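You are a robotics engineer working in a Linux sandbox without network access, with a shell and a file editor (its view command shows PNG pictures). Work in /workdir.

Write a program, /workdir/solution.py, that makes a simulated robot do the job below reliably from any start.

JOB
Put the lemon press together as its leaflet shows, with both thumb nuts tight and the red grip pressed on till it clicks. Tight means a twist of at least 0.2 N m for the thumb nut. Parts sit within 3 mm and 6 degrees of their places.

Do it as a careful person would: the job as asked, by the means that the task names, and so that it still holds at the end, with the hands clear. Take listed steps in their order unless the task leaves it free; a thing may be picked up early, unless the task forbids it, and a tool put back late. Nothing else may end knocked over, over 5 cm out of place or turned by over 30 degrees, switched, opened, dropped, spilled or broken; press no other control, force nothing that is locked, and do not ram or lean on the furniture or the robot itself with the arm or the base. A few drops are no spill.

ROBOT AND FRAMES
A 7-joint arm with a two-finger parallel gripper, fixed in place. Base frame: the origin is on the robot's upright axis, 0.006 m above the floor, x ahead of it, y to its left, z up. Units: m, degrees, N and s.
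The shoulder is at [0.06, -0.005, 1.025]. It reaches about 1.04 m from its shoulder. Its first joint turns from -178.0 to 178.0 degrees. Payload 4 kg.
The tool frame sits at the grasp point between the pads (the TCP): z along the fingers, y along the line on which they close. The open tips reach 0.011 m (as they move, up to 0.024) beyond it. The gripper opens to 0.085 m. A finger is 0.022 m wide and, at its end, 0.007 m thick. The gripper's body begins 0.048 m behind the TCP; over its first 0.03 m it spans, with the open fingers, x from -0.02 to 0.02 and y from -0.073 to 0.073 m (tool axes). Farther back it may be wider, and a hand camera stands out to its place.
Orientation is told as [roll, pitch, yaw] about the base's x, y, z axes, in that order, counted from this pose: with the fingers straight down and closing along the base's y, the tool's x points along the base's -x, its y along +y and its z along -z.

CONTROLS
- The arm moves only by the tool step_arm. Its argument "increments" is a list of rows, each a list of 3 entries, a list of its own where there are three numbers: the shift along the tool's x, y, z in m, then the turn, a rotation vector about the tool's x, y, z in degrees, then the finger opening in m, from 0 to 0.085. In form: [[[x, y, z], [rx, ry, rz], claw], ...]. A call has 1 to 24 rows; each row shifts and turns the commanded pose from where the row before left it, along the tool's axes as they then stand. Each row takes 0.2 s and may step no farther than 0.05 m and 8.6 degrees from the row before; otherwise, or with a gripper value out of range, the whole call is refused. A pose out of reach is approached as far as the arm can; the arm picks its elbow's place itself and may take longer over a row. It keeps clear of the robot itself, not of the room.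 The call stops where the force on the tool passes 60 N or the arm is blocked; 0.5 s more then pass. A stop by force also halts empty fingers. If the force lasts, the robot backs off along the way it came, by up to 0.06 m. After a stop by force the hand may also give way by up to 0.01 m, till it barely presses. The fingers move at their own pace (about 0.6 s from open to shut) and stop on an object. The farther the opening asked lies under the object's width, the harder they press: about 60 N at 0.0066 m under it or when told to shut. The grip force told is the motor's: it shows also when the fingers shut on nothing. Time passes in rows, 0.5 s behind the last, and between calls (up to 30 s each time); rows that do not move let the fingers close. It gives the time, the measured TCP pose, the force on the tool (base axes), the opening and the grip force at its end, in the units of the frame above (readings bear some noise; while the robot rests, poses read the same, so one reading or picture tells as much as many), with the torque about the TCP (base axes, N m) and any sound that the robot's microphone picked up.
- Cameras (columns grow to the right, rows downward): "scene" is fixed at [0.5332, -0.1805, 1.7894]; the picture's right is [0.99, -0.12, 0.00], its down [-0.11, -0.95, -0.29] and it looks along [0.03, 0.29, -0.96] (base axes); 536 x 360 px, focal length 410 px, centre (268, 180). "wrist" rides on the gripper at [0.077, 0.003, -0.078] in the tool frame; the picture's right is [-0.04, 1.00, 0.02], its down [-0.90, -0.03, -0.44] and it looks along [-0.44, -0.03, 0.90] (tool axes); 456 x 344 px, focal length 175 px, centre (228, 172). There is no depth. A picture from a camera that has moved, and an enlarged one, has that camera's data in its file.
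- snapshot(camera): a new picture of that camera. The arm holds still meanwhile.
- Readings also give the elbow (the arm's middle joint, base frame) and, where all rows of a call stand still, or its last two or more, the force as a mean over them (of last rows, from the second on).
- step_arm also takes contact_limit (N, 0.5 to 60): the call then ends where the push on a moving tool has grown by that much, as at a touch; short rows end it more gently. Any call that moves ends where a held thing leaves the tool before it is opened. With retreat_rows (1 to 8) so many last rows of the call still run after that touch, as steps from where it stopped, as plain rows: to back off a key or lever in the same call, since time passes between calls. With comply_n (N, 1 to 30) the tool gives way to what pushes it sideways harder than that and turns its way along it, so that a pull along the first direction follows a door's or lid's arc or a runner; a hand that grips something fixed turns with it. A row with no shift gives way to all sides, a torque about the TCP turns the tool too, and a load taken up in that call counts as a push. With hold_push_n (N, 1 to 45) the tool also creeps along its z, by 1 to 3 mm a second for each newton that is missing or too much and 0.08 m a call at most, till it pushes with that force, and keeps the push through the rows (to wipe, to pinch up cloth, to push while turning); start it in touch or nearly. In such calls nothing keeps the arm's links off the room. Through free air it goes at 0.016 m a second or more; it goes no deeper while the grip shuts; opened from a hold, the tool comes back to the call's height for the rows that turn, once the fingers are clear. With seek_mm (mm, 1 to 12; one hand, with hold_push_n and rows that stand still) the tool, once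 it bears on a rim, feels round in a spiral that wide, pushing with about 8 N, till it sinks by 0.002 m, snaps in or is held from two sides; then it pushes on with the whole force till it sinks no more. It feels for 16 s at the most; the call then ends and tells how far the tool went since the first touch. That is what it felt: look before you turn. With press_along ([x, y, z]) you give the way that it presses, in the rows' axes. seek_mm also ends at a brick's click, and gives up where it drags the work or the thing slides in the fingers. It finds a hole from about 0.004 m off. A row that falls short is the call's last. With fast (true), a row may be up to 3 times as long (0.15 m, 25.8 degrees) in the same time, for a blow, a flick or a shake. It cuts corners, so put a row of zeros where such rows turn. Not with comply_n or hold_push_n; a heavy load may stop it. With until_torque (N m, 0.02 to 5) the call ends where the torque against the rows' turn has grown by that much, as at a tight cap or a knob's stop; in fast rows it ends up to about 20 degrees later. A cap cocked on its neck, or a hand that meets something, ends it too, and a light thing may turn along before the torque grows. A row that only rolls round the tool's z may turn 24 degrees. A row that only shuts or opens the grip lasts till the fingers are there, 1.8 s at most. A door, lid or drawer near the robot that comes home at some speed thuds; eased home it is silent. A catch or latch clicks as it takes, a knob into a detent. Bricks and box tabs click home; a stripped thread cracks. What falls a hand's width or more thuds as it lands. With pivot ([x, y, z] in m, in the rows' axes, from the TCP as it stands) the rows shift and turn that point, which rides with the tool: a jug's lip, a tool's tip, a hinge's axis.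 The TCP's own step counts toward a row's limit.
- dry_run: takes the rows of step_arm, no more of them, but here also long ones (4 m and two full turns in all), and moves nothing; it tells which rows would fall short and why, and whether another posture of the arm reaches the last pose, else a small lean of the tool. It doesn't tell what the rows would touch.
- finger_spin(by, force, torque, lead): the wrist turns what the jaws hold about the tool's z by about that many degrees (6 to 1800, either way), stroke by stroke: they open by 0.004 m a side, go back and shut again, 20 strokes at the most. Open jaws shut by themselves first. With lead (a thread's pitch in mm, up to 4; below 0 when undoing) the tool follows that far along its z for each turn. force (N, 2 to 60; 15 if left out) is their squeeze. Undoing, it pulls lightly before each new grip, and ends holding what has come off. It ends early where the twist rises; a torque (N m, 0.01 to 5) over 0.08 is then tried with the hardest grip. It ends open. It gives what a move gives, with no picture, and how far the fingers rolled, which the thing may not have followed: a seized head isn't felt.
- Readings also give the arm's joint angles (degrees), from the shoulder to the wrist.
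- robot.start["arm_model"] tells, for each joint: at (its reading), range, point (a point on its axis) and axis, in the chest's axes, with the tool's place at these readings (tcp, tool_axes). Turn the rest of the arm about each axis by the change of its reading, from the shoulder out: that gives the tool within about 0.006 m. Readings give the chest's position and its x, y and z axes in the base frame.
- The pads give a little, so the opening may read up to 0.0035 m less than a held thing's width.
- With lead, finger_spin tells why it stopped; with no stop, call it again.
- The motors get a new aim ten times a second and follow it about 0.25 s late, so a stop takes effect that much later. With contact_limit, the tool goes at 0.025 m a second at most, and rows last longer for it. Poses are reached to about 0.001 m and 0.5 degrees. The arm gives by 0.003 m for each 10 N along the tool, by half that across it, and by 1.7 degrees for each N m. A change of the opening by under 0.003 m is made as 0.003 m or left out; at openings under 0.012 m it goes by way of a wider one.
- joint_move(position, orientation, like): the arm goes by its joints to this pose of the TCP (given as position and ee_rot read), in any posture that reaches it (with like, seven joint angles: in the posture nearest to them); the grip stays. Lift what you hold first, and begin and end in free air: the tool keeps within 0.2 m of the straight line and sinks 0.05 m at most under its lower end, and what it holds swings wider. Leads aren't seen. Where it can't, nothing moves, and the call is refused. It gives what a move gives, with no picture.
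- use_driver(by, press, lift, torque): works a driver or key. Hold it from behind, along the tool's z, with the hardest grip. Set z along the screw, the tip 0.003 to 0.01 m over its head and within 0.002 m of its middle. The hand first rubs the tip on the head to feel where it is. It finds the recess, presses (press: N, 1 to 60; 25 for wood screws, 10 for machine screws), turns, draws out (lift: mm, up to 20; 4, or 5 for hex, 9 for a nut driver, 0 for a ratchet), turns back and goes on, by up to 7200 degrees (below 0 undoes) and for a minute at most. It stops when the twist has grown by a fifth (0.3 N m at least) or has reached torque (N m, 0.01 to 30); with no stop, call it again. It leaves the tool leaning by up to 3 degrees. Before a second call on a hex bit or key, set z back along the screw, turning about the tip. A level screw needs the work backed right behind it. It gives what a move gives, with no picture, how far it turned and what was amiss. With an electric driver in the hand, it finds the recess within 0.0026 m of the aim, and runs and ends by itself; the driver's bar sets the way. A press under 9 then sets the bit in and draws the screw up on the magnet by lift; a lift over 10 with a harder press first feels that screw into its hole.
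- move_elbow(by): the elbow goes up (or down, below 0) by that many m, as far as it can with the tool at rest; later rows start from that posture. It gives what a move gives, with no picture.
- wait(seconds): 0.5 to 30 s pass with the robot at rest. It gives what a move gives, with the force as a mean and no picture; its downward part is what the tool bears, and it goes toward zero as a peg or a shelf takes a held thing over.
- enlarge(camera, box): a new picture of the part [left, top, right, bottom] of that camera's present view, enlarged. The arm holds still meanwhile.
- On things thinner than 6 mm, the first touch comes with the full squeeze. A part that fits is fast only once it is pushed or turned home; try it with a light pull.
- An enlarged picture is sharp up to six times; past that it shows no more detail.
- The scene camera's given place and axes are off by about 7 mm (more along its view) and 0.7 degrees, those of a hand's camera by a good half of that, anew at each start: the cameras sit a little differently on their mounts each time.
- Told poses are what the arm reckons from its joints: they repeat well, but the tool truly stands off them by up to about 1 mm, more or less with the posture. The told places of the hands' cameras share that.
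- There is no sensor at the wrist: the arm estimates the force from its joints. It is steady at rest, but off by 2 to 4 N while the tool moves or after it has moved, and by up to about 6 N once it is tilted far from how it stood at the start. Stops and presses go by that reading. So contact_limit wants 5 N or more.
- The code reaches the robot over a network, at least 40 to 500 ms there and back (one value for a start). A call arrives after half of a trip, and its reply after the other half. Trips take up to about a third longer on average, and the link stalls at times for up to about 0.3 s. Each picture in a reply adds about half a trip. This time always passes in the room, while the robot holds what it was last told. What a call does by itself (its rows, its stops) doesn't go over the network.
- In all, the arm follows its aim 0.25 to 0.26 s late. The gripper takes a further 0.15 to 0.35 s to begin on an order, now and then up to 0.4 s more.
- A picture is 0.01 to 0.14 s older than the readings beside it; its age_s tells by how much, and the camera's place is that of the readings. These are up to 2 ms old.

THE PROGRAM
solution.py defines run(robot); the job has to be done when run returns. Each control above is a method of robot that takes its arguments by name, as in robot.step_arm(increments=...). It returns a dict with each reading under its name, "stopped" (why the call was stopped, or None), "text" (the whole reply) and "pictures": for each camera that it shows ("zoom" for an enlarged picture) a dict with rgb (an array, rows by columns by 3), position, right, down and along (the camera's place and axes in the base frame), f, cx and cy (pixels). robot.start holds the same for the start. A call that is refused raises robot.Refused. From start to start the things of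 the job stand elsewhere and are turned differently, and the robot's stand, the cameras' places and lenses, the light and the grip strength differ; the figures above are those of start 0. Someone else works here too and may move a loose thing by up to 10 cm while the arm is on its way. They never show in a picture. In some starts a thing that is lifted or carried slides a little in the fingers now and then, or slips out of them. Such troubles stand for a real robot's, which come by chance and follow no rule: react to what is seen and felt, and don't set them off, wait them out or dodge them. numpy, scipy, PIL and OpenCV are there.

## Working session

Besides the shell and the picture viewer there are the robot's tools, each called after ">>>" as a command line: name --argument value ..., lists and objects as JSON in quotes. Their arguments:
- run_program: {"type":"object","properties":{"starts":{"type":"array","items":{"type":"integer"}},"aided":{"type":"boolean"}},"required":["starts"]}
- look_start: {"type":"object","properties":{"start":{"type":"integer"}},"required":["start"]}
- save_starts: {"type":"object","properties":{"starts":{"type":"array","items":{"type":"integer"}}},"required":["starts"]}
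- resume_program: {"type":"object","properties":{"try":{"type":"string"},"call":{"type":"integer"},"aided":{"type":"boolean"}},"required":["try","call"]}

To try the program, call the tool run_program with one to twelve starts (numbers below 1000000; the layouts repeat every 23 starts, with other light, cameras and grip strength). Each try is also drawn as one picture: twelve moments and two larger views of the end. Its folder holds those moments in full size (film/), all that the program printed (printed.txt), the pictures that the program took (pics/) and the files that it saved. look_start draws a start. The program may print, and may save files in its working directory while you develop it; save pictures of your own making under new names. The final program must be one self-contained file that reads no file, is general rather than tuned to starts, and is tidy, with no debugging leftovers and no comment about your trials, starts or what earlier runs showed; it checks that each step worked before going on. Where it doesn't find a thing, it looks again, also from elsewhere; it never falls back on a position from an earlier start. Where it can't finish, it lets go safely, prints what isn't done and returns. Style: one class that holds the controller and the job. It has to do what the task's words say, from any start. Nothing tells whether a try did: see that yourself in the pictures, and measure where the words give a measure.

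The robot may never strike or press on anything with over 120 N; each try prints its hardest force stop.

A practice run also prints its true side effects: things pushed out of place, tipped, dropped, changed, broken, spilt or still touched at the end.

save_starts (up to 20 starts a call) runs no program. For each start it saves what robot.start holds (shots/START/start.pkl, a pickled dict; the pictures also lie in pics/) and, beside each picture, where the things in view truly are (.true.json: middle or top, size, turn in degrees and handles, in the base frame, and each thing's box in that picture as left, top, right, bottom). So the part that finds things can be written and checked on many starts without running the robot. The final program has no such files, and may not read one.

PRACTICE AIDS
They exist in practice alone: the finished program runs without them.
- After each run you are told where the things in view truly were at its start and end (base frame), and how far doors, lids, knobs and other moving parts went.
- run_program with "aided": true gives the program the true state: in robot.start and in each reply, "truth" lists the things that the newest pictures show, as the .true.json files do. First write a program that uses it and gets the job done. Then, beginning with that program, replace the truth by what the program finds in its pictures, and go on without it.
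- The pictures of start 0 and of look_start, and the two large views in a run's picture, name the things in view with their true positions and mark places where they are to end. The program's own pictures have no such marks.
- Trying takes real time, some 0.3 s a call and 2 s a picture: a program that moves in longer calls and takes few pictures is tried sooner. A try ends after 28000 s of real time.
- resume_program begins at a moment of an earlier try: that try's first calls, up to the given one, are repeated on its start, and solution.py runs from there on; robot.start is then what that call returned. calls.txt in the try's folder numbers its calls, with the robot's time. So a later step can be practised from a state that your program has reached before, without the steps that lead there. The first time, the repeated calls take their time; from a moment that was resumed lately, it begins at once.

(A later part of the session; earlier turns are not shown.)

```bash
cd /workdir && ls -la . src tools runs && cat src/00_head.py src/10_shapes.py src/15_parts.py
```

```text
.:
total 76
drwxr-xr-x  8 agent agent  4096 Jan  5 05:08 .
drwxr-xr-x 22 root  root   4096 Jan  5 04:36 ..
-rw-r--r--  1 agent agent   836 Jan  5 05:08 dev_log.py
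-rw-r--r--  1 agent agent   975 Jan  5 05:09 dev_survey.py
-rw-r--r--  1 agent agent  3013 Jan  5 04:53 lib0.py
drwxr-xr-x  2 agent agent  4096 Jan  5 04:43 pics
drwxr-xr-x 18 agent agent  4096 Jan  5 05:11 runs
drwxr-xr-x 34 agent agent  4096 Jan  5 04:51 shots
-rw-r--r--  1 agent agent 28299 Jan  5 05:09 solution.py
drwxr-xr-x  2 agent agent  4096 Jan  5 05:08 src
drwxr-xr-x  3 agent agent  4096 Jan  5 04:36 start0
drwxr-xr-x  2 agent agent  4096 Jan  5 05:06 tools

runs:
total 72
drwxr-xr-x 18 agent agent 4096 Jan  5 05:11 .
drwxr-xr-x  8 agent agent 4096 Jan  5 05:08 ..
drwxr-xr-x  4 agent agent 4096 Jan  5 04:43 002_start4
drwxr-xr-x  4 agent agent 4096 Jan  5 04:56 004_start0
drwxr-xr-x  4 agent agent 4096 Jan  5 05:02 005_start0
drwxr-xr-x  4 agent agent 4096 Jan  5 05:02 005_start2
drwxr-xr-x  4 agent agent 4096 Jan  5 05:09 006_start24
drwxr-xr-x  4 agent agent 4096 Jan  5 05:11 007_start0
drwxr-xr-x  4 agent agent 4096 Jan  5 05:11 007_start10
drwxr-xr-x  4 agent agent 4096 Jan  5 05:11 007_start11
drwxr-xr-x  4 agent agent 4096 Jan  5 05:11 007_start2
drwxr-xr-x  4 agent agent 4096 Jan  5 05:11 007_start3
drwxr-xr-x  4 agent agent 4096 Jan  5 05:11 007_start4
drwxr-xr-x  4 agent agent 4096 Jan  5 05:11 007_start5
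drwxr-xr-x  4 agent agent 4096 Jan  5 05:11 007_start6
drwxr-xr-x  4 agent agent 4096 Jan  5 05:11 007_start7
drwxr-xr-x  4 agent agent 4096 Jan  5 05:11 007_start8
drwxr-xr-x  4 agent agent 4096 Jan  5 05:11 007_start9

src:
total 40
drwxr-xr-x 2 agent agent 4096 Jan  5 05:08 .
drwxr-xr-x 8 agent agent 4096 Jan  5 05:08 ..
-rw-r--r-- 1 agent agent 2264 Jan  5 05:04 00_head.py
-rw-r--r-- 1 agent agent 7112 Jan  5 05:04 10_shapes.py
-rw-r--r-- 1 agent agent 3607 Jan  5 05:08 15_parts.py
-rw-r--r-- 1 agent agent 7478 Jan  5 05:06 20_vision.py
-rw-r--r-- 1 agent agent 2845 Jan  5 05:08 30_hand.py
-rw-r--r-- 1 agent agent 3182 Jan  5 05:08 50_arm.py

tools:
total 44
drwxr-xr-x 2 agent agent 4096 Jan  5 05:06 .
drwxr-xr-x 8 agent agent 4096 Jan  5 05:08 ..
-rw-r--r-- 1 agent agent 3551 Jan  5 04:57 ba0.py
-rw-r--r-- 1 agent agent 4380 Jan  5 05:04 common.py
-rw-r--r-- 1 agent agent  816 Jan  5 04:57 lg.py
-rw-r--r-- 1 agent agent  595 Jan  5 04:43 mos.py
-rw-r--r-- 1 agent agent 2534 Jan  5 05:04 sf1.py
-rw-r--r-- 1 agent agent 2446 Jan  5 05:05 sf2.py
-rw-r--r-- 1 agent agent 2165 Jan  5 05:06 sf3.py
-rw-r--r-- 1 agent agent 1127 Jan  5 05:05 sfc.py
"""Assembles the lemon press in the order of its leaflet.

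The hand camera is calibrated on a first survey of the table. Every part is
then found and measured by fitting the edges of its model to the pictures: on
the table, in the fingers, and once more in its seat.
"""
import itertools
from types import SimpleNamespace

import cv2
import numpy as np
from scipy.optimize import least_squares
from scipy.sparse import coo_matrix
from scipy.sparse.csgraph import connected_components
from scipy.spatial import cKDTree
from scipy.spatial.transform import Rotation

MM = 0.001
UP = np.array([0.0, 0.0, 1.0])


# ---------------------------------------------------------------- geometry

def unit(v):
    return v / (np.linalg.norm(v, axis=-1, keepdims=True) + 1e-12)


def wrap(degrees, period=360.0):
    return (degrees + period / 2) % period - period / 2


def turn(axis, degrees):
    """Rotation matrix about the axis 'x', 'y' or 'z'."""
    i, j = {"x": (1, 2), "y": (2, 0), "z": (0, 1)}[axis]
    cos, sin = np.cos(np.radians(degrees)), np.sin(np.radians(degrees))
    axes = np.eye(3)
    axes[i, i], axes[i, j], axes[j, i], axes[j, j] = cos, -sin, sin, cos
    return axes


def spin(vector):
    """Rotation matrix of a rotation vector in radians."""
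    return Rotation.from_rotvec(vector).as_matrix()


def rotvec(axes):
    return Rotation.from_matrix(axes).as_rotvec()


def swing(a, b):
    """Rotation vector of the shortest turn of direction a onto b."""
    axis = np.cross(a, b)
    size = np.linalg.norm(axis)
    if size < 1e-9:
        axis = np.cross(a, np.roll(a, 1))
    return unit(axis) * np.arctan2(size, np.dot(a, b))


def frame(position=(0, 0, 0), axes=None):
    pose = np.eye(4)
    pose[:3, 3] = position
    if axes is not None:
        pose[:3, :3] = axes
    return pose


def inverse(pose):
    return frame(-pose[:3, 3] @ pose[:3, :3], pose[:3, :3].T)


def shifted(pose, by):
    return frame(pose[:3, 3] + by, pose[:3, :3])


def apply(pose, points):
    return np.asarray(points) @ pose[:3, :3].T + pose[:3, 3]


def lean(pose):
    """Degrees by which a pose's z axis stands off the vertical."""
    return np.degrees(np.arccos(np.clip(pose[2, 2], -1, 1)))


def bearing(v):
    return np.degrees(np.arctan2(v[1], v[0]))


# ------------------------------------------------------------------ shapes

def arc(x, y, radius, start=0.0, end=360.0):
    """Points of an arc in mm; a falling angle makes the rim of a hole."""
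    angles = np.radians(np.linspace(start, end, 40))
    return np.c_[x + radius * np.cos(angles), y + radius * np.sin(angles)]


def turned(profile, x=0.0, outline=1.0):
    """Solid of revolution about an upright axis at x.

    The profile lists (radius, height, mark) in mm, outward along the foot and
    then up. The mark tells how clearly that rim shows as a line, and outline
    the same for the solid's silhouette.
    """
    profile = np.array(profile, float)
    corners, centre = profile[:, :2] * MM, np.array([x * MM, 0, 0])
    sides = np.roll(corners, -1, 0) - corners
    normals = unit(sides[:, ::-1] * [1, -1])

    def round_axis(radius, spacing, least):
        count = max(least, int(2 * np.pi * radius / spacing))
        angles = np.arange(count) * 2 * np.pi / count
        return np.c_[np.cos(angles), np.sin(angles), np.zeros(count)]

    rims, flanks, skin = [], [], []
    for i, (radius, height) in enumerate(corners):
        if radius > 0:
            out = round_axis(radius, 2.5 * MM, 24)
            faces = [out * n[0] + UP * n[1] for n in normals[[i - 1, i]]]
            rims.append(np.c_[
                centre + out * radius + UP * height, np.cross(UP, out),
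                faces[0], faces[1],
                np.tile([profile[i, 2], outline], (len(out), 1))])
        length = np.linalg.norm(sides[i])
        if radius + abs(sides[i, 0]) == 0:
            continue
        count = int(np.ceil(length / (3 * MM)))
        for share in (np.arange(count) + 0.5) / count:
            r, z = corners[i] + share * sides[i]
            flanks.append([centre[0], 0, z, r, *normals[i], outline])
            out = round_axis(r, 5 * MM, 6)
            skin.append(np.c_[centre + out * r + UP * z,
                              out * normals[i, 0] + UP * normals[i, 1]])

    def hides(points, eye):
        """Which points have a face of the solid between them and the eye."""
        start = (points - centre)[:, None]
        ray = (eye - points)[:, None]
        nr, nz = normals.T
        level = (corners * normals).sum(1) - nz * start[..., 2]
        slope = -nz * ray[..., 2]
        a = nr ** 2 * (ray[..., :2] ** 2).sum(-1) - slope ** 2 + 1e-18
        b = nr ** 2 * (start * ray)[..., :2].sum(-1) - level * slope
        c = nr ** 2 * (start[..., :2] ** 2).sum(-1) - level ** 2
        square = b * b - a * c
        root = np.sqrt(np.maximum(square, 0))
        hidden = np.zeros(len(points), bool)
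        for t in ((root - b) / a, (-root - b) / a):
            hit = start + t[..., None] * ray
            dr = np.hypot(hit[..., 0], hit[..., 1]) - corners[:, 0]
            dz = hit[..., 2] - corners[:, 1]
            along = (dr * sides[:, 0] + dz * sides[:, 1]) / (sides ** 2).sum(1)
            hidden |= ((t > 0) & (t < 1) & (along >= 0) & (along <= 1)
                       & (abs(dr * nr + dz * nz) < 1e-6)).any(1)
        return hidden

    return SimpleNamespace(rims=np.vstack(rims), flanks=np.array(flanks),
                           skin=np.vstack(skin), hides=hides)


def plate(loops, low, high):
    """Flat solid between two heights; its loops have it on their left."""
    rims, skin = [], []
    for loop in loops:
        loop = np.vstack([loop, loop[:1]])
        run = np.r_[0, np.cumsum(np.linalg.norm(np.diff(loop, axis=0), axis=1))]
        marks = np.linspace(0, run[-1], max(20, int(run[-1] / 3)), False)
        before, at, after = (
            np.c_[np.interp((marks + d) % run[-1], run, loop[:, 0]),
                  np.interp((marks + d) % run[-1], run, loop[:, 1]),
                  0 * marks] * MM for d in (-0.5, 0, 0.5))
        along = unit(after - before)
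        out = np.cross(along, UP)
        for height, side, mark in ((low, -1, 0.0), (high, 1, 1.0)):
            rims.append(np.c_[
                at + UP * height * MM, along, out,
                np.tile([0, 0, side, mark, 0.6 + 0.4 * mark], (len(at), 1))])
            skin.append(np.c_[at + UP * (height - side) * MM, out][::2])
    reach, fine = np.abs(np.vstack(loops)).max() + 1, 5
    size = int(2 * reach * fine)
    face = cv2.fillPoly(
        np.zeros((size, size), np.uint8),
        [np.round((loop + reach) * fine).astype(np.int32) for loop in loops], 1)
    rows, columns = np.nonzero(face[::4 * fine, ::4 * fine])
    skin.append(np.c_[(np.c_[columns, rows] * 4 - reach) * MM,
                      np.tile([high * MM, 0, 0, 1], (len(rows), 1))])

    def hides(points, eye):
        ray = eye - points
        levels = np.linspace(low + 1, high, 4)[:, None] * MM
        t = (levels - points[:, 2]) / (ray[:, 2] + 1e-12)
        hit = (points + t[..., None] * ray)[..., :2] / MM
        cell = np.clip(np.round((hit + reach) * fine), 0, size - 1).astype(int)
        inside = face[cell[..., 1], cell[..., 0]] > 0
        return (inside & (t > 0) & (t < 1)).any(0)

    return SimpleNamespace(rims=np.vstack(rims), flanks=np.zeros((0, 7)),
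                           skin=np.vstack(skin), hides=hides)


def joined(*solids):
    return SimpleNamespace(
        rims=np.vstack([s.rims for s in solids]),
        flanks=np.vstack([s.flanks for s in solids]),
        skin=np.vstack([s.skin for s in solids]),
        hides=lambda points, eye: np.any(
            [s.hides(points, eye) for s in solids], axis=0))


def bar(span, width, boss, bore, hole, height):
    """Bar with a round boss in the middle and a hole for each rod."""
    neck = np.degrees(np.arcsin(width / boss))
    half = np.vstack([arc(span, 0, width, -90, 90),
                      arc(0, 0, boss, neck, 180 - neck)])
    holes = [arc(x, 0, radius, 360, 0)
             for x, radius in ((0, bore), (span, hole), (-span, hole))]
    return plate([np.vstack([half, -half])] + holes, 0, height)


def edges_seen(solid, eye):
    """Points, directions and weights of the lines that an eye sees."""
    rims = solid.rims
    sight = eye - rims[:, :3]
    first = (sight * rims[:, 6:9]).sum(1) > 0
    second = (sight * rims[:, 9:12]).sum(1) > 0
    weight = np.where(first != second, rims[:, 12:].max(1), rims[:, 12] * first)
    lines = [np.c_[rims[:, :6], unit(rims[:, 6:9] + rims[:, 9:12]), weight]]
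    centre = solid.flanks[:, :3]
    radius, nr, nz, mark = solid.flanks[:, 3:].T[:, :, None]
    sight = eye - centre
    cos = (nr * radius - nz * sight[:, 2:]) / (
        nr * np.linalg.norm(sight[:, :2], axis=1, keepdims=True) + 1e-12)
    for side in (-1, 1):
        angle = (np.arctan2(sight[:, 1:2], sight[:, :1])
                 + side * np.arccos(np.clip(cos, -1, 1)))
        out = np.c_[np.cos(angle), np.sin(angle), 0 * angle]
        lines.append(np.c_[centre + out * radius, UP * nr - out * nz,
                           out * nr + UP * nz, mark * (abs(cos) < 0.95)])
    lines = np.vstack(lines)
    lines = lines[lines[:, 9] > 0]
    lines = lines[~solid.hides(lines[:, :3] + 0.2 * MM * lines[:, 6:9], eye)]
    return lines[:, :3], lines[:, 3:6], lines[:, 9]


# ------------------------------------------------------------------- parts
# Lengths are those of the drawing in mm; the real parts share one scale.

ROD_X, ROD_TOP = 68.0, 191.0


def rod(x, foot):
    return turned([(0, foot, 0), (3.75, foot, 0), (3.75, 177.9, 0),
                   (3.93, 178, 1), (3.93, 188, 0), (2.85, ROD_TOP, 1),
                   (0, ROD_TOP, 0)], x)


def base_plate():
    corners = [arc(x * 66, y * 26.8, 27.5, 90 * i, 90 * i + 90)
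               for i, (x, y) in enumerate([(1, 1), (-1, 1), (-1, -1), (1, -1)])]
    ring = turned([(25.8, 18, 0.4), (30.7, 18, 0.4), (30.7, 23.2, 0.6),
                   (27.5, 23.2, 0.6)], outline=0.6)
    return joined(plate([np.vstack(corners)], 3, 16.3), ring)


def sleeve(radius, height, outline):
    return turned([(5.4, 0, 0.5), (radius, 0, outline), (radius, height, 1),
                   (5.4, height, 0.5), (4.35, height - 1.15, 1),
                   (4.35, 1.15, 1)], outline=outline)


def thumb_nut():
    angles = np.radians(np.arange(0, 360, 5.0))
    lobes = (14.39 + 0.62 * np.cos(6 * angles)) * [np.cos(angles), np.sin(angles)]
    hole = 4.56 * np.c_[np.cos(angles), -np.sin(angles)][::12]
    collar = turned([(4, 0, 0), (9, 0, 0.5), (9, 5, 0), (4, 5, 0)], outline=0)
    return joined(plate([lobes.T, hole], 5, 16), collar)


def kind(solid, height, colour, **more):
    return SimpleNamespace(**{
        "solid": solid, "height": height * MM, "colour": colour, "count": 1,
        "period": 0, "rough": 0.2 * MM, **more})


KINDS = {
    "base": kind(joined(base_plate(), rod(-ROD_X, 18), rod(ROD_X, 18)),
                 ROD_TOP, "yellow", period=180),
    "steel beaker": kind(
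        turned([(0, 0, 0), (24.2, 0, 0.2), (27.2, 52, 1), (26, 52, 1),
                (23.6, 2.8, 0.3), (0, 2.8, 0)], outline=0.2), 52, "steel"),
    "short sleeve": kind(sleeve(9.47, 60, 1), 60, "black", count=2),
    "ring bridge": kind(bar(ROD_X, 14.1, 38, 25.9, 4.3, 8), 8, "yellow",
                        period=180),
    "pip strainer": kind(
        turned([(0, 0, 0), (25, 0, 1), (25, 6.2, 0), (38.4, 6.2, 1),
                (39.15, 24, 1), (36.7, 24, 0.5), (35.2, 9.7, 0.2),
                (4, 9.7, 0.3), (4, 18.1, 0.3), (1.7, 21, 0.3), (0, 21, 0)]),
        24, "white"),
    "reamer cone": kind(
        turned([(0, 0, 0), (22.2, 0, 1), (21.9, 8.2, 0), (21, 16.4, 0),
                (18.8, 24.6, 0), (12.7, 31.7, 0), (5.1, 35.8, 0),
                (0, 37.6, 0)]), 37.6, "orange", rough=0.5 * MM),
    "domed plunger": kind(
        turned([(0, 0, 0), (33.6, 0, 0.2), (33.6, 25.8, 1), (19.1, 43.5, 0),
                (5.5, 44.8, 0.5), (5.5, 107.3, 1), (4.4, 108.6, 1),
                (3, 108.6, 0.3), (3, 117.3, 1), (1.3, 120, 1), (0, 120, 0)],
               outline=0.5), 120, "steel"),
    "long sleeve": kind(sleeve(8, 82, 0.25), 82, "steel", count=2),
    "crossbar": kind(bar(ROD_X, 11.9, 18.9, 10.3, 4.4, 10), 10, "black",
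                     period=180),
    "guide bush": kind(
        turned([(6.3, 0, 0.5), (9.5, 0, 0.5), (9.5, 9.8, 0), (14, 9.8, 1),
                (14, 20, 1), (6.9, 20, 0.5), (6.3, 19.3, 1)]), 20, "brass"),
    "thumb nut": kind(thumb_nut(), 16, "black", count=2, period=60),
    "palm grip": kind(
        turned([(0, 0, 0), (10, 0, 0), (18.6, 7.5, 0), (21, 12.5, 0),
                (21, 19, 0), (20, 23.8, 0), (15.8, 27.3, 0), (8, 29.3, 0),
                (0, 30, 0)]), 30, "red", rough=0.3 * MM),
}


def make_thing(name, pose, scale):
    return SimpleNamespace(name=name, solid=KINDS[name].solid, pose=pose,
                           scale=scale, rough=KINDS[name].rough)
```

```bash
cd /workdir && cat src/20_vision.py src/30_hand.py src/50_arm.py dev_log.py dev_survey.py
```

```text
# ---------------------------------------------------------------- pictures

def project(view, points):
    """Pixel places and depths of points of the base frame."""
    local = (points - view.eye) @ view.axes.T
    depth = np.maximum(local[..., 2:], 1e-3)
    return view.f * local[..., :2] / depth + view.centre, depth[..., 0]


def in_picture(view, pixels, border=2):
    size = np.array(view.rgb.shape[1::-1])
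    return ((pixels > border) & (pixels < size - 1 - border)).all(-1)


def sample(image, pixels):
    """Values of an image at a two-dimensional array of pixel places."""
    return cv2.remap(image, pixels.astype(np.float32), None, cv2.INTER_LINEAR)


def make_view(picture, mount):
    """A picture with its camera's data, corrected by the error of the mount.

    Its contrast holds the products xx, xy and yy of the colour gradient, in
    units of the picture's own grain.
    """
    axes = np.array([picture["right"], picture["down"], picture["along"]])
    rgb = np.ascontiguousarray(picture["rgb"], np.uint8)
    tone = cv2.GaussianBlur(rgb.astype(np.float32), (0, 0), 0.8)
    light = 32 * (cv2.GaussianBlur(tone, (0, 0), 6) + 30)
    dx, dy = (cv2.Scharr(tone, -1, *way) / light for way in ((1, 0), (0, 1)))
    contrast = np.dstack([(a * b).sum(2)
                          for a, b in ((dx, dx), (dx, dy), (dy, dy))])
    grain = np.percentile((contrast[..., 0] + contrast[..., 2])[::3, ::3], 35)
    return SimpleNamespace(
        rgb=rgb, contrast=contrast / np.float32(max(grain, 1e-5)),
        eye=picture["position"] + mount[3:] @ axes,
        axes=spin(mount[:3]) @ axes, f=picture["f"],
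        centre=np.array([picture["cx"], picture["cy"]]) - 0.5,
        tool=picture["tool"], opening=picture["opening"])


def to_world(thing, points):
    return apply(thing.pose, np.asarray(points) * thing.scale)


def to_local(thing, points):
    return apply(inverse(thing.pose), points) / thing.scale


def in_sight(view, points, others=()):
    """Which points are in the picture, and not behind the hand or others."""
    seen = in_picture(view, project(view, points)[0])
    to_tool = inverse(view.tool)
    start, eye = apply(to_tool, points)[:, None], apply(to_tool, view.eye)
    boxes = finger_boxes(view.opening)
    near, far = ((boxes[:, side] + grow - start) / (eye - start + 1e-12)
                 for side, grow in ((0, -0.6 * MM), (1, 0.6 * MM)))
    enter, leave = np.minimum(near, far).max(2), np.maximum(near, far).min(2)
    seen &= ~((enter < leave) & (leave > 0)).any(1)
    lifted = points + unit(view.eye - points) * 1.5 * MM
    for other in others:
        if seen.any():
            seen[seen] = ~other.solid.hides(to_local(other, lifted[seen]),
                                            to_local(other, view.eye))
    return seen


def edge_matches(thing, view, reach, others):
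    """The model's visible edge points and the picture's edges near each."""
    points, along, weight = edges_seen(thing.solid, to_local(thing, view.eye))
    points, along = to_world(thing, points), along @ thing.pose[:3, :3].T
    seen = in_sight(view, points, others)
    if seen.sum() < 8:
        return None
    share = weight[seen].sum() / weight.sum()
    points, along, weight = points[seen], along[seen], weight[seen]
    pixels, depth = project(view, points)
    size = depth / view.f
    ahead = (project(view, points + along * 0.1 * MM)[0] - pixels) / (0.1 * MM)
    weight = weight * np.clip(np.linalg.norm(ahead, axis=1) * size, 0.05, 1)
    ahead = unit(ahead)
    normal = ahead[:, ::-1] * [1, -1]
    span = int(np.clip(reach / np.median(size), 4, 60))
    steps = np.arange(-span - 1, span + 2)
    places = pixels[:, None] + steps[:, None] * normal[:, None]
    xx, xy, yy = np.mean([sample(view.contrast, places + d * ahead[:, None])
                          for d in (-1.5, 0, 1.5)], axis=0).transpose(2, 0, 1)
    nx, ny = normal.T[:, :, None]
    across = np.maximum(nx * nx * xx + 2 * nx * ny * xy + ny * ny * yy, 0)
    quality = across / (across + 8) * (across / (xx + yy + 1e-6)) ** 6
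    slope = np.sqrt(across)
    left, middle, right = slope[:, :-2], slope[:, 1:-1], slope[:, 2:]
    strongest = cv2.dilate(middle, np.ones((1, 7), np.uint8)) + 1e-6
    quality = (quality[:, 1:-1] * (middle >= left) * (middle > right)
               * np.minimum(1, 2.5 * middle / strongest) ** 2)
    offset = steps[1:-1] + np.clip(
        0.5 * (left - right) / (left - 2 * middle + right - 1e-9), -0.5, 0.5)
    best = np.argsort(-quality, axis=1)[:, :8]
    plane = np.c_[normal, -(normal * (pixels - view.centre)).sum(1) / view.f]
    gradient = plane @ view.axes
    arm = points - thing.pose[:3, 3]
    return SimpleNamespace(
        offset=np.take_along_axis(offset, best, 1) * size[:, None],
        quality=np.take_along_axis(quality, best, 1), size=size, weight=weight,
        share=share, pixels=pixels, normal=normal,
        jacobian=np.c_[gradient, np.cross(arm, gradient),
                       (arm * gradient).sum(1)])


def fit(thing, views, freedom, reach=4 * MM, others=()):
    """The thing moved so that its edges lie on those of the pictures.

    Each row of freedom is one likely error of the given pose: a shift, a turn
    about the thing's origin and a change of size. The result's support is the
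    share of its visible edges that the pictures show, its evidence their
    amount and its doubt the covariance of the pose.
    """
    thing = SimpleNamespace(**vars(thing))
    thing.support = thing.evidence = 0.0
    thing.doubt = freedom.T @ freedom
    gone = np.zeros(len(freedom))
    for blur in (reach / 2, reach / 4, reach / 10, 0):
        found = [edge_matches(thing, view, 2.5 * blur + 0.8 * MM, others)
                 for view in views]
        found = [match for match in found if match]
        if not found:
            return thing
        offset, quality, size, weight, jacobian = (
            np.concatenate([getattr(match, name) for match in found])
            for name in ("offset", "quality", "size", "weight", "jacobian"))
        jacobian = jacobian @ freedom.T
        sharp = np.hypot(0.6 * size, thing.rough)
        step = np.zeros(len(freedom))
        for shrink in np.linspace(1, 0.5, 7):
            sigma = np.hypot(sharp, blur * shrink)
            miss = (offset - (jacobian @ step)[:, None]) / sigma[:, None]
            vote = quality * np.exp(-0.5 * miss ** 2)
            total = vote.sum(1) + 1e-9
            aim = (vote * offset).sum(1) / total
            trust = 0.1 * weight * total / (total + 0.25) / sigma ** 2
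            stiffness = (jacobian.T * trust) @ jacobian + np.eye(len(step))
            step = np.linalg.solve(stiffness, jacobian.T @ (trust * aim) - gone)
        gone += step
        change = step @ freedom
        thing.pose = frame(thing.pose[:3, 3] + change[:3],
                           spin(change[3:6]) @ thing.pose[:3, :3])
        thing.scale *= 1 + change[6]
    thing.evidence = weight @ vote.max(1)
    thing.support = thing.evidence / weight.sum()
    thing.doubt = freedom.T @ np.linalg.inv(stiffness) @ freedom
    return thing


def leeway(shift, rise, tilt=0.0, yaw=0.0, size=0.0, pivot=(0, 0, 0)):
    """Freedom for a fit: mm sideways and up, degrees about a pivot, size."""
    spread = np.r_[np.array([shift, shift, rise]) * MM,
                   np.radians([tilt, tilt, yaw]), size]
    freedom = np.diag(spread)[spread > 0]
    freedom[:, :3] += np.cross(pivot, freedom[:, 3:6])
    return freedom


# -------------------------------------------------------------------- hand

def tip_reach(opening):
    """How far the finger tips stand beyond the TCP."""
    return np.sqrt(0.05715 ** 2 - (opening / 2 - 0.0052) ** 2) - 0.0323


def finger_boxes(opening):
    """Low and high corners of boxes round the fingers, in the tool frame."""
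    gap, tip = opening / 2 / MM, tip_reach(opening) / MM
    boxes = np.array([
        [[-11, gap, tip - 38], [11, gap + 7.5, tip]],
        [[-11, gap + 6, tip - 45], [11, gap + 15, tip - 14]],
        [[-19, gap + 6, tip - 75], [19, gap + 32, tip - 38]]])
    mirrored = np.sort(boxes * [1, -1, 1], axis=1)
    return np.vstack([boxes, mirrored]) * MM


OPEN = 0.085
DOWN = np.diag([-1.0, 1.0, -1.0])
SHOULDER = np.array([0.06, -0.005, 1.025])
WRIST_BACK = 0.3095
WRIST_RANGE = (0.28, 0.724)
BODY_BOXES = MM * np.array([
    [[-20, -62, -95], [20, 62, -48]],       # knuckles
    [[-38, -26, -145], [38, 26, -80]],      # round housing, as a cross
    [[-26, -38, -145], [26, 38, -80]],
    [[-62, -19, -130], [-30, 19, -88]],     # plug
    [[30, -8, -110], [75, 8, -82]],         # camera bracket
    [[62, -19, -110], [104, 19, -70]],      # camera
    [[35, -48, -185], [74, 48, -140]],      # the arm's own sensor head
    [[-42, -42, -270], [42, 42, -140]],     # wrist
    [[-60, -60, -360], [60, 60, -260]]])


def hand_axes(heading, pitch=0.0):
    """Tool axes with the camera toward heading; pitch swings it over the TCP."""
    return turn("z", heading + 180) @ DOWN @ turn("y", pitch)


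def wrist_of(pose):
    """Place of the wrist's centre, from the shoulder."""
    return pose[:3, 3] - WRIST_BACK * pose[:3, 2] - SHOULDER


def posture(pose):
    """A tool pose's slant as a rotation vector, and its camera's heading.

    The heading lies within half a turn of the arm's own, as the last joint does.
    """
    slant = swing(-UP, pose[:3, 2])
    arm = bearing(wrist_of(pose))
    return slant, arm + wrap(bearing(spin(-slant) @ pose[:3, 0]) - arm)


def between(start, goal, pace=0.045):
    """Poses on the way to goal, each at most one row from the last."""
    (slant, heading), (end_slant, end_heading) = posture(start), posture(goal)
    way = goal[:3, 3] - start[:3, 3]
    degrees = (abs(end_heading - heading)
               + np.degrees(np.linalg.norm(end_slant - slant)))
    count = int(max(np.linalg.norm(way) / pace, degrees / 8.4)) + 1
    return [frame(start[:3, 3] + share * way,
                  spin(slant + share * (end_slant - slant))
                  @ hand_axes(heading + share * (end_heading - heading)))
            for share in np.arange(1, count + 1) / count]


def polar_pose(azimuth, radius, height, heading, pitch):
    place = SHOULDER * [1, 1, 0] + turn("z", azimuth) @ [radius, 0, height]
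    return frame(place, hand_axes(azimuth + heading, pitch))


# --------------------------------------------------------------------- job

class LemonPressJob:
    """Controller of the arm and its camera, and the assembly done with them."""

    def __init__(self, robot):
        self.robot = robot
        self.read(robot.start)
        self.aim = self.tool
        self.claw = OPEN
        self.mount = np.zeros(6)
        lens = robot.start["pictures"]["wrist"]
        axes = np.array([lens["right"], lens["down"], lens["along"]]).T
        self.lens = lens
        self.camera = inverse(self.tool) @ frame(lens["position"], axes)

    # ------------------------------------------------------------- the arm

    def read(self, reply):
        axes = Rotation.from_euler("xyz", reply["ee_rot"], degrees=True)
        self.tool = frame(reply["position"], axes.as_matrix() @ DOWN)
        self.opening = reply["opening"]
        self.force = np.array(reply["contact_force"])
        self.reply = reply

    def follow(self, poses, **how):
        """Runs one row for each pose; tells whether nothing stopped them."""
        for first in range(0, len(poses), 24):
            rows = []
            for pose in poses[first:first + 24]:
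                step = inverse(self.aim) @ pose
                rows.append([step[:3, 3].tolist(),
                             np.degrees(rotvec(step[:3, :3])).tolist(),
                             float(self.claw)])
                self.aim = pose
            self.read(self.robot.step_arm(increments=rows, **how))
            error = inverse(self.aim) @ self.tool
            shift, twist = error[:3, 3], rotvec(error[:3, :3])
            if (self.reply["stopped"] or np.linalg.norm(shift) > 5 * MM
                    or np.linalg.norm(twist) > np.radians(2)):
                self.aim = self.tool
                return False
            self.aim = self.aim @ frame(shift / 2, spin(twist / 2))
        return True

    def move(self, goal, pace=0.045, **how):
        return self.follow(between(self.aim, goal, pace), **how)

    def picture(self, point=None, zoom=1.0):
        """A picture from the hand, enlarged round a point if one is given."""
        if point is None:
            picture = self.robot.snapshot(camera="wrist")["pictures"]["wrist"]
        else:
            x, y, z = apply(inverse(self.tool @ self.camera), point)
            middle = np.array([self.lens["cx"], self.lens["cy"]])
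            half = middle / np.clip(zoom, 1.05, 6)
            spot = np.clip(middle + self.lens["f"] * np.array([x, y]) / z,
                           half, 2 * middle - half)
            box = np.r_[spot - half, spot + half].tolist()
            reply = self.robot.enlarge(camera="wrist", box=box)
            picture = reply["pictures"]["zoom"]
        return dict(picture, tool=self.tool, opening=self.opening)

    def unwind(self):
        """Rises clear of the table and turns the last joint to its middle."""
        self.move(shifted(self.aim, UP * (1.1 - self.aim[2, 3])))
        angle = self.reply["joint angles"][6]
        count = int(abs(angle) / 20) + 1
        self.follow([self.aim @ frame(axes=turn("z", angle * (i + 1) / count))
                     for i in range(count)])



import pickle, time
LOG=[]; TRUTH={}
class Spy:
    def __init__(s,robot):
        s.robot=robot; s.start=robot.start; s.Refused=robot.Refused; s.n=0; s.note(robot.start)
    def note(s,r):
        if r.get('truth'):
            d={}
            for t in r['truth']: d.setdefault(t['name'],[]).append(t)
            TRUTH.update(d)
    def __getattr__(s,name):
        def call(**k):
            s.n+=1; r=getattr(s.robot,name)(**k); s.note(r); return r
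        return call
_pic=LemonPressJob.picture
def _picture(self,point=None,zoom=1.0):
    import sys
    p=_pic(self,point,zoom); f=sys._getframe(1)
    LOG.append(dict(p,tag=f'{getattr(self,"tag","")} {f.f_back.f_code.co_name}.{f.f_code.co_name}'.strip(),n=self.robot.n,mount=self.mount.copy(),truth=dict(TRUTH))); p['id']=len(LOG)-1
    return p
LemonPressJob.picture=_picture
def run(robot):
    j=LemonPressJob(Spy(robot)); j.unwind()
    def go(*a):
        ok=j.move(polar_pose(*a))
        if not ok: print(a,ok,j.reply['joint angles'],j.reply['time'])
    j.tag='first'
    first=[(25,.55,1.12,0,40),(5,.45,1.12,0,18),(-15,.55,1.12,0,40)]
    for a in first: go(*a); j.picture()
    b=np.array(TRUTH['lemon press base'][0]['centre']); az=bearing(b-SHOULDER)
    def shots():
        j.tag='wide'; j.picture(); j.tag='tile'
        e=(j.tool@j.camera)[:3,3]; a=bearing(e-SHOULDER)
        for r in (.41,.75): j.picture(polar_pose(a,r,.75,0,0)[:3,3],2)
    for i,d in enumerate((-42,-20,2,24,46)):
        pt=(18,6)[i%2]; go(az+d+6,.55,1.08,-90,pt); shots()
    for i,d in enumerate((55,35,13,-9,-31)):
        pt=(6,18)[i%2]; go(az+d-6,.55,1.08,90,pt); shots()
    for d in (-32,-12):
        go(az+d,.68,1.08,0,32); j.tag='wide'; j.picture(); j.tag='tile'; j.picture(polar_pose(az+d,.8,.75,0,0)[:3,3],2)
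    pickle.dump(LOG,open('log.pkl','wb'))
```

```bash
cd /workdir && cat tools/common.py tools/lg.py tools/ba0.py
```

```text
import glob,pickle,sys,os
os.environ.setdefault('OPENBLAS_NUM_THREADS','1')
exec(compile(''.join(open(f).read() for f in sorted(glob.glob('/workdir/src/*.py'))),'ALL','exec'))
np.set_printoptions(suppress=True,linewidth=170,precision=4)
def oldviews(run,mount):
    L=pickle.load(open(run+'/log.pkl','rb'))
    out=[]
    for v in L:
        v=dict(v,tool=frame(v['tp'],v['tR']),opening=.085); w=make_view(v,np.array(mount)*1e-3); w.tag=v['tag']; w.truth=v['truth']; out.append(w)
    return out
def draw(things,view,sc=1.0,others=(),gain=True,crop=None,size=300):
    im=view.rgb[:,:,::-1].astype(np.float32)
    if gain: im=255*np.clip(im/np.percentile(im,99.5),0,1)**.7
    im=im.astype(np.uint8); o=np.zeros(2)
    if crop is not None:
        u=project(view,to_world(crop,crop.solid.skin[:,:3]))[0]; u=np.clip(u,0,im.shape[1::-1]); h=max((u.max(0)-u.min(0)).max()*.65,12); o=(u.max(0)+u.min(0))/2-h; sc=size/2/h
        im=cv2.warpAffine(im,np.array([[sc,0,(.5-o[0])*sc-.5],[0,sc,(.5-o[1])*sc-.5]]),(size,size),flags=cv2.INTER_CUBIC)
    else: im=cv2.resize(im,None,fx=sc,fy=sc,interpolation=cv2.INTER_CUBIC)
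    for t in things:
        m=edge_matches(t,view,1*MM,others)
        if m is None: continue
        ok=(m.quality*np.exp(-.5*(m.offset/np.hypot(.6*m.size,t.rough)[:,None])**2)).max(1)
        for p,k in zip(m.pixels,ok):
            q=np.round((p+.5-o)*sc-.5).astype(int); cv2.rectangle(im,tuple(map(int,q)),tuple(map(int,q+(1 if im.shape[0]>400 else 0))),(0,255,0) if k>.35 else (255,0,255),-1)
    return im
def mosaic(ims,cols,out='/workdir/pics/m.png'):
    H=max(i.shape[0] for i in ims); W=max(i.shape[1] for i in ims)
    m=np.zeros(((len(ims)+cols-1)//cols*H,cols*W,3),np.uint8)
    for k,i in enumerate(ims): m[k//cols*H:k//cols*H+i.shape[0],k%cols*W:k%cols*W+i.shape[1]]=i
    cv2.imwrite(out,m)
def label(im,s):
    cv2.putText(im,s,(3,12),0,0.42,(0,0,0),3); cv2.putText(im,s,(3,12),0,0.42,(0,255,255),1); return im
def shapefit(build,par,free,groups,iters=5,rough=.2*MM,fd=None):
    """groups: list of (pose, views, scale); fits shape params `free` and each group's xyz+yaw"""
    par=dict(par); fd=leeway(4,4,0,3) if fd is None else fd
    T=[SimpleNamespace(solid=build(SimpleNamespace(**par)),pose=g[0],scale=g[2],rough=rough) for g in groups]
    T=[fit(t,g[1],fd,4*MM) for t,g in zip(T,groups)]; p0=np.array([par[k] for k in free],float); nf=len(fd)
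    for it in range(iters):
        sg=max(rough*1.2,1.2*MM*.55**it); obs=[]
        for gi,(t,g) in enumerate(zip(T,groups)):
            for v in g[1]:
                m=edge_matches(t,v,3*sg,())
                if m is None: continue
                w=m.quality*np.exp(-.5*(m.offset/sg)**2); k=w.argmax(1); i=np.arange(len(k)); ok=w[i,k]>.15
                obs.append((gi,v,(m.pixels+m.normal*(m.offset[i,k]/m.size)[:,None])[ok],m.pixels[ok],m.normal[ok],np.sqrt(w[i,k]*m.weight)[ok],m.size[ok]))
        def state(x):
            q=dict(par); q.update({k:par[k]+d for k,d in zip(free,x)}); S=build(SimpleNamespace(**q)); out=[]
            for gi,t in enumerate(T):
                c=x[len(free)+nf*gi:][:nf]@fd/4
                out.append(SimpleNamespace(solid=S,pose=frame(t.pose[:3,3]+c[:3],spin(c[3:6])@t.pose[:3,:3]),scale=t.scale,rough=rough))
            return q,out
        def res(x):
            q,TT=state(x); r=[(np.array([q[k] for k in free])-p0)*.15,x[len(free):]*.05]
            for gi,v,u,u0,n,w,sz in obs:
                t=TT[gi]; P,A,W=edges_seen(t.solid,to_local(t,v.eye)); pp=project(v,to_world(t,P))[0]; a=unit(project(v,to_world(t,P+A*1e-4))[0]-pp)
                j=cKDTree(pp).query(u0,k=6)[1]; nn=a[j][...,::-1]*[1,-1]; d=((pp[j]-u0[:,None])*nn).sum(2); cs=(nn*n[:,None]).sum(2)
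                b=(abs(d)+.1*np.linalg.norm(pp[j]-u0[:,None],axis=2)+20*(1-abs(cs))).argmin(1); i=np.arange(len(b))
                d=(d*np.sign(cs))[i,b]*sz/MM; d[abs(d)>.25]=0
                r.append(w*(d-((u-u0)*n).sum(1)*sz/MM))
            return np.concatenate(r)
        x=np.zeros(len(free)+nf*len(T)); r0=res(x)
        J=np.array([(res(x+.1*e)-r0)/.1 for e in np.eye(len(x))]).T
        x=-np.linalg.lstsq(J,r0,rcond=None)[0]; par,T=state(x)
    T=[fit(t,g[1],fd,1*MM) for t,g in zip(T,groups)]
    print({k:round(float(par[k]),2) for k in free},'rms %.2f'%np.sqrt(np.mean(r0**2)),[(t.pose[:3,3].round(4).tolist(),round(float(t.support),2)) for t in T])
    return par,T
import sys,cv2,numpy as np,pickle
# lg.py run out cols scale idx|tag ...
L=pickle.load(open(sys.argv[1]+'/log.pkl','rb')); out=sys.argv[2]; cols=int(sys.argv[3]); sc=float(sys.argv[4])
idx=[]
for a in sys.argv[5:]:
    if a.isdigit(): idx.append(int(a))
    elif ':' in a: idx+=range(*map(int,a.split(':')))
    else: idx+=[i for i,v in enumerate(L) if v['tag'].startswith(a)]
ims=[cv2.resize(L[i]['rgb'][:,:,::-1],None,fx=sc,fy=sc,interpolation=cv2.INTER_CUBIC if sc>1 else cv2.INTER_AREA) for i in idx]
H=max(i.shape[0] for i in ims); W=max(i.shape[1] for i in ims)
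m=np.zeros(((len(ims)+cols-1)//cols*H,cols*W,3),np.uint8)
for k,i in enumerate(ims):
    cv2.putText(i,f"{idx[k]} {L[idx[k]]['tag']}",(3,12),0,0.4,(0,255,0),1)
    m[k//cols*H:k//cols*H+i.shape[0],k%cols*W:k%cols*W+i.shape[1]]=i
cv2.imwrite(out,m)
import pickle,cv2,numpy as np,sys,time,itertools
from scipy.spatial.transform import Rotation as Rot
from scipy.optimize import least_squares
from scipy.sparse import coo_matrix
from scipy.sparse.csgraph import connected_components
L=pickle.load(open(sys.argv[1]+'/log.pkl','rb'))
V=[v for v in L[:int(sys.argv[2])] if v['tag'] in sys.argv[3].split(',') or (sys.argv[3]=='all' and v['tag']!='hand')]
sift=cv2.SIFT_create(1200,contrastThreshold=0.015,enable_precise_upscale=True)
K=[];D=[]
for v in V:
    k,d=sift.detectAndCompute(cv2.cvtColor(v['rgb'],cv2.COLOR_RGB2GRAY),None)
    K.append((np.array([p.pt for p in k])+.5-[v['cx'],v['cy']])/v['f']); D.append(d)
C=np.array([[v['right'],v['down'],v['along']] for v in V]); c=np.array([v['position'] for v in V]); F=np.array([v['f'] for v in V])
off=np.cumsum([0]+[len(k) for k in K]); E=[]
for i,j in itertools.combinations(range(len(V)),2):
    b=c[j]-c[i]
    if np.linalg.norm(b)<.01 or len(K[j])<2: continue
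    m=np.array([(a.queryIdx,a.trainIdx) for a,b_ in cv2.BFMatcher().knnMatch(D[i],D[j],2) if a.distance<.72*b_.distance]).reshape(-1,2)
    if len(m)<5: continue
    ra=np.c_[K[i][m[:,0]],np.ones(len(m))]@C[i]; rb=np.c_[K[j][m[:,1]],np.ones(len(m))]@C[j]
    ra/=np.linalg.norm(ra,axis=1)[:,None]; rb/=np.linalg.norm(rb,axis=1)[:,None]
    n=np.cross(ra,rb); nn=np.linalg.norm(n,axis=1)+1e-9; gap=abs(n@b)/nn
    t=np.einsum('ij,ij->i',np.cross(b,rb),n)/nn**2; X=c[i]+t[:,None]*ra
    ok=(gap<.015)&(t>.13)&(X[:,2]>.65)&(X[:,2]<1.02)&(np.linalg.norm(K[i][m[:,0]]-K[j][m[:,1]],axis=1)>.03)
    E+=list(m[ok]+[off[i],off[j]])
E=np.array(E); N=off[-1]
_,lab=connected_components(coo_matrix((np.ones(len(E)),E.T),(N,N)),directed=False)
vi=np.repeat(np.arange(len(V)),np.diff(off)); U=np.vstack(K)
_,pose=np.unique(c.round(3),axis=0,return_inverse=True); NP=pose.max()+1
keep=np.bincount(lab)[lab]>=3
def run(keep,mode,x0=None):
    _,tr=np.unique(lab[keep],return_inverse=True); v=vi[keep]; u=U[keep]; nt=tr.max()+1
    def res(x,raw=False):
        Cc=Rot.from_rotvec(x[:3]*1e-3).as_matrix()@C; cc=c+x[3:6]*1e-3@C; uu=u; pr=[x[:3]/7,x[3:6]/4]
        if 'f' in mode: uu=u*(1+x[6]*1e-3+x[7]*1e-3*(u**2).sum(1,keepdims=True))
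        if 'p' in mode:
            y=x[8:].reshape(-1,6); Cc=Rot.from_rotvec(y[pose,:3]*1e-3).as_matrix()@Cc; cc=cc+y[pose,3:]*1e-3; pr+=[(y/[.7,.7,.7,.3,.3,.3]).ravel()]
        d=np.einsum('ni,nij->nj',np.c_[uu,np.ones(len(u))],Cc[v]); d/=np.linalg.norm(d,axis=1)[:,None]
        P=(np.eye(3)-d[:,:,None]*d[:,None,:])*(F[v]**2)[:,None,None]
        A=np.zeros((nt,3,3)); b=np.zeros((nt,3)); np.add.at(A,tr,P); np.add.at(b,tr,np.einsum('nij,nj->ni',P,cc[v]))
        X=np.linalg.solve(A+1e-6*np.eye(3),b[...,None])[...,0]
        q=np.einsum('nij,nj->ni',Cc[v],X[tr]-cc[v]); r=(q[:,:2]/q[:,2:]-uu)*F[v,None]
        if raw: return r,tr,X
        r=r/.3; r=r/(1+(r**2).sum(1,keepdims=True)/2)**.25
        return np.concatenate([r.ravel()]+pr+[x[6:8]/100])
    x=np.zeros(8+(NP*6 if 'p' in mode else 0))
    if x0 is not None: x[:6]=x0[:6]
    s=least_squares(res,x,max_nfev=25); r,tr,X=res(s.x,True)
    e=np.linalg.norm(r,axis=1)
    print(mode,nt,len(u),s.x[:8].round(2),'sd',np.sqrt(np.diag(np.linalg.inv(s.jac.T@s.jac)))[:6].round(2),'med',np.median(e).round(3))
    if 'p' in mode: print('   pose sd',s.x[8:].reshape(-1,6).std(0).round(2))
    w=np.zeros(nt); np.maximum.at(w,tr,e)
    return s.x,w[tr]
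x=None
for th in (6,2.5,1.5):
    x,w=run(keep,'',x); keep[np.where(keep)[0][w>th]]=False
run(keep,'',x); run(keep,'f',x); run(keep,'p',x); run(keep,'fp',x)
```

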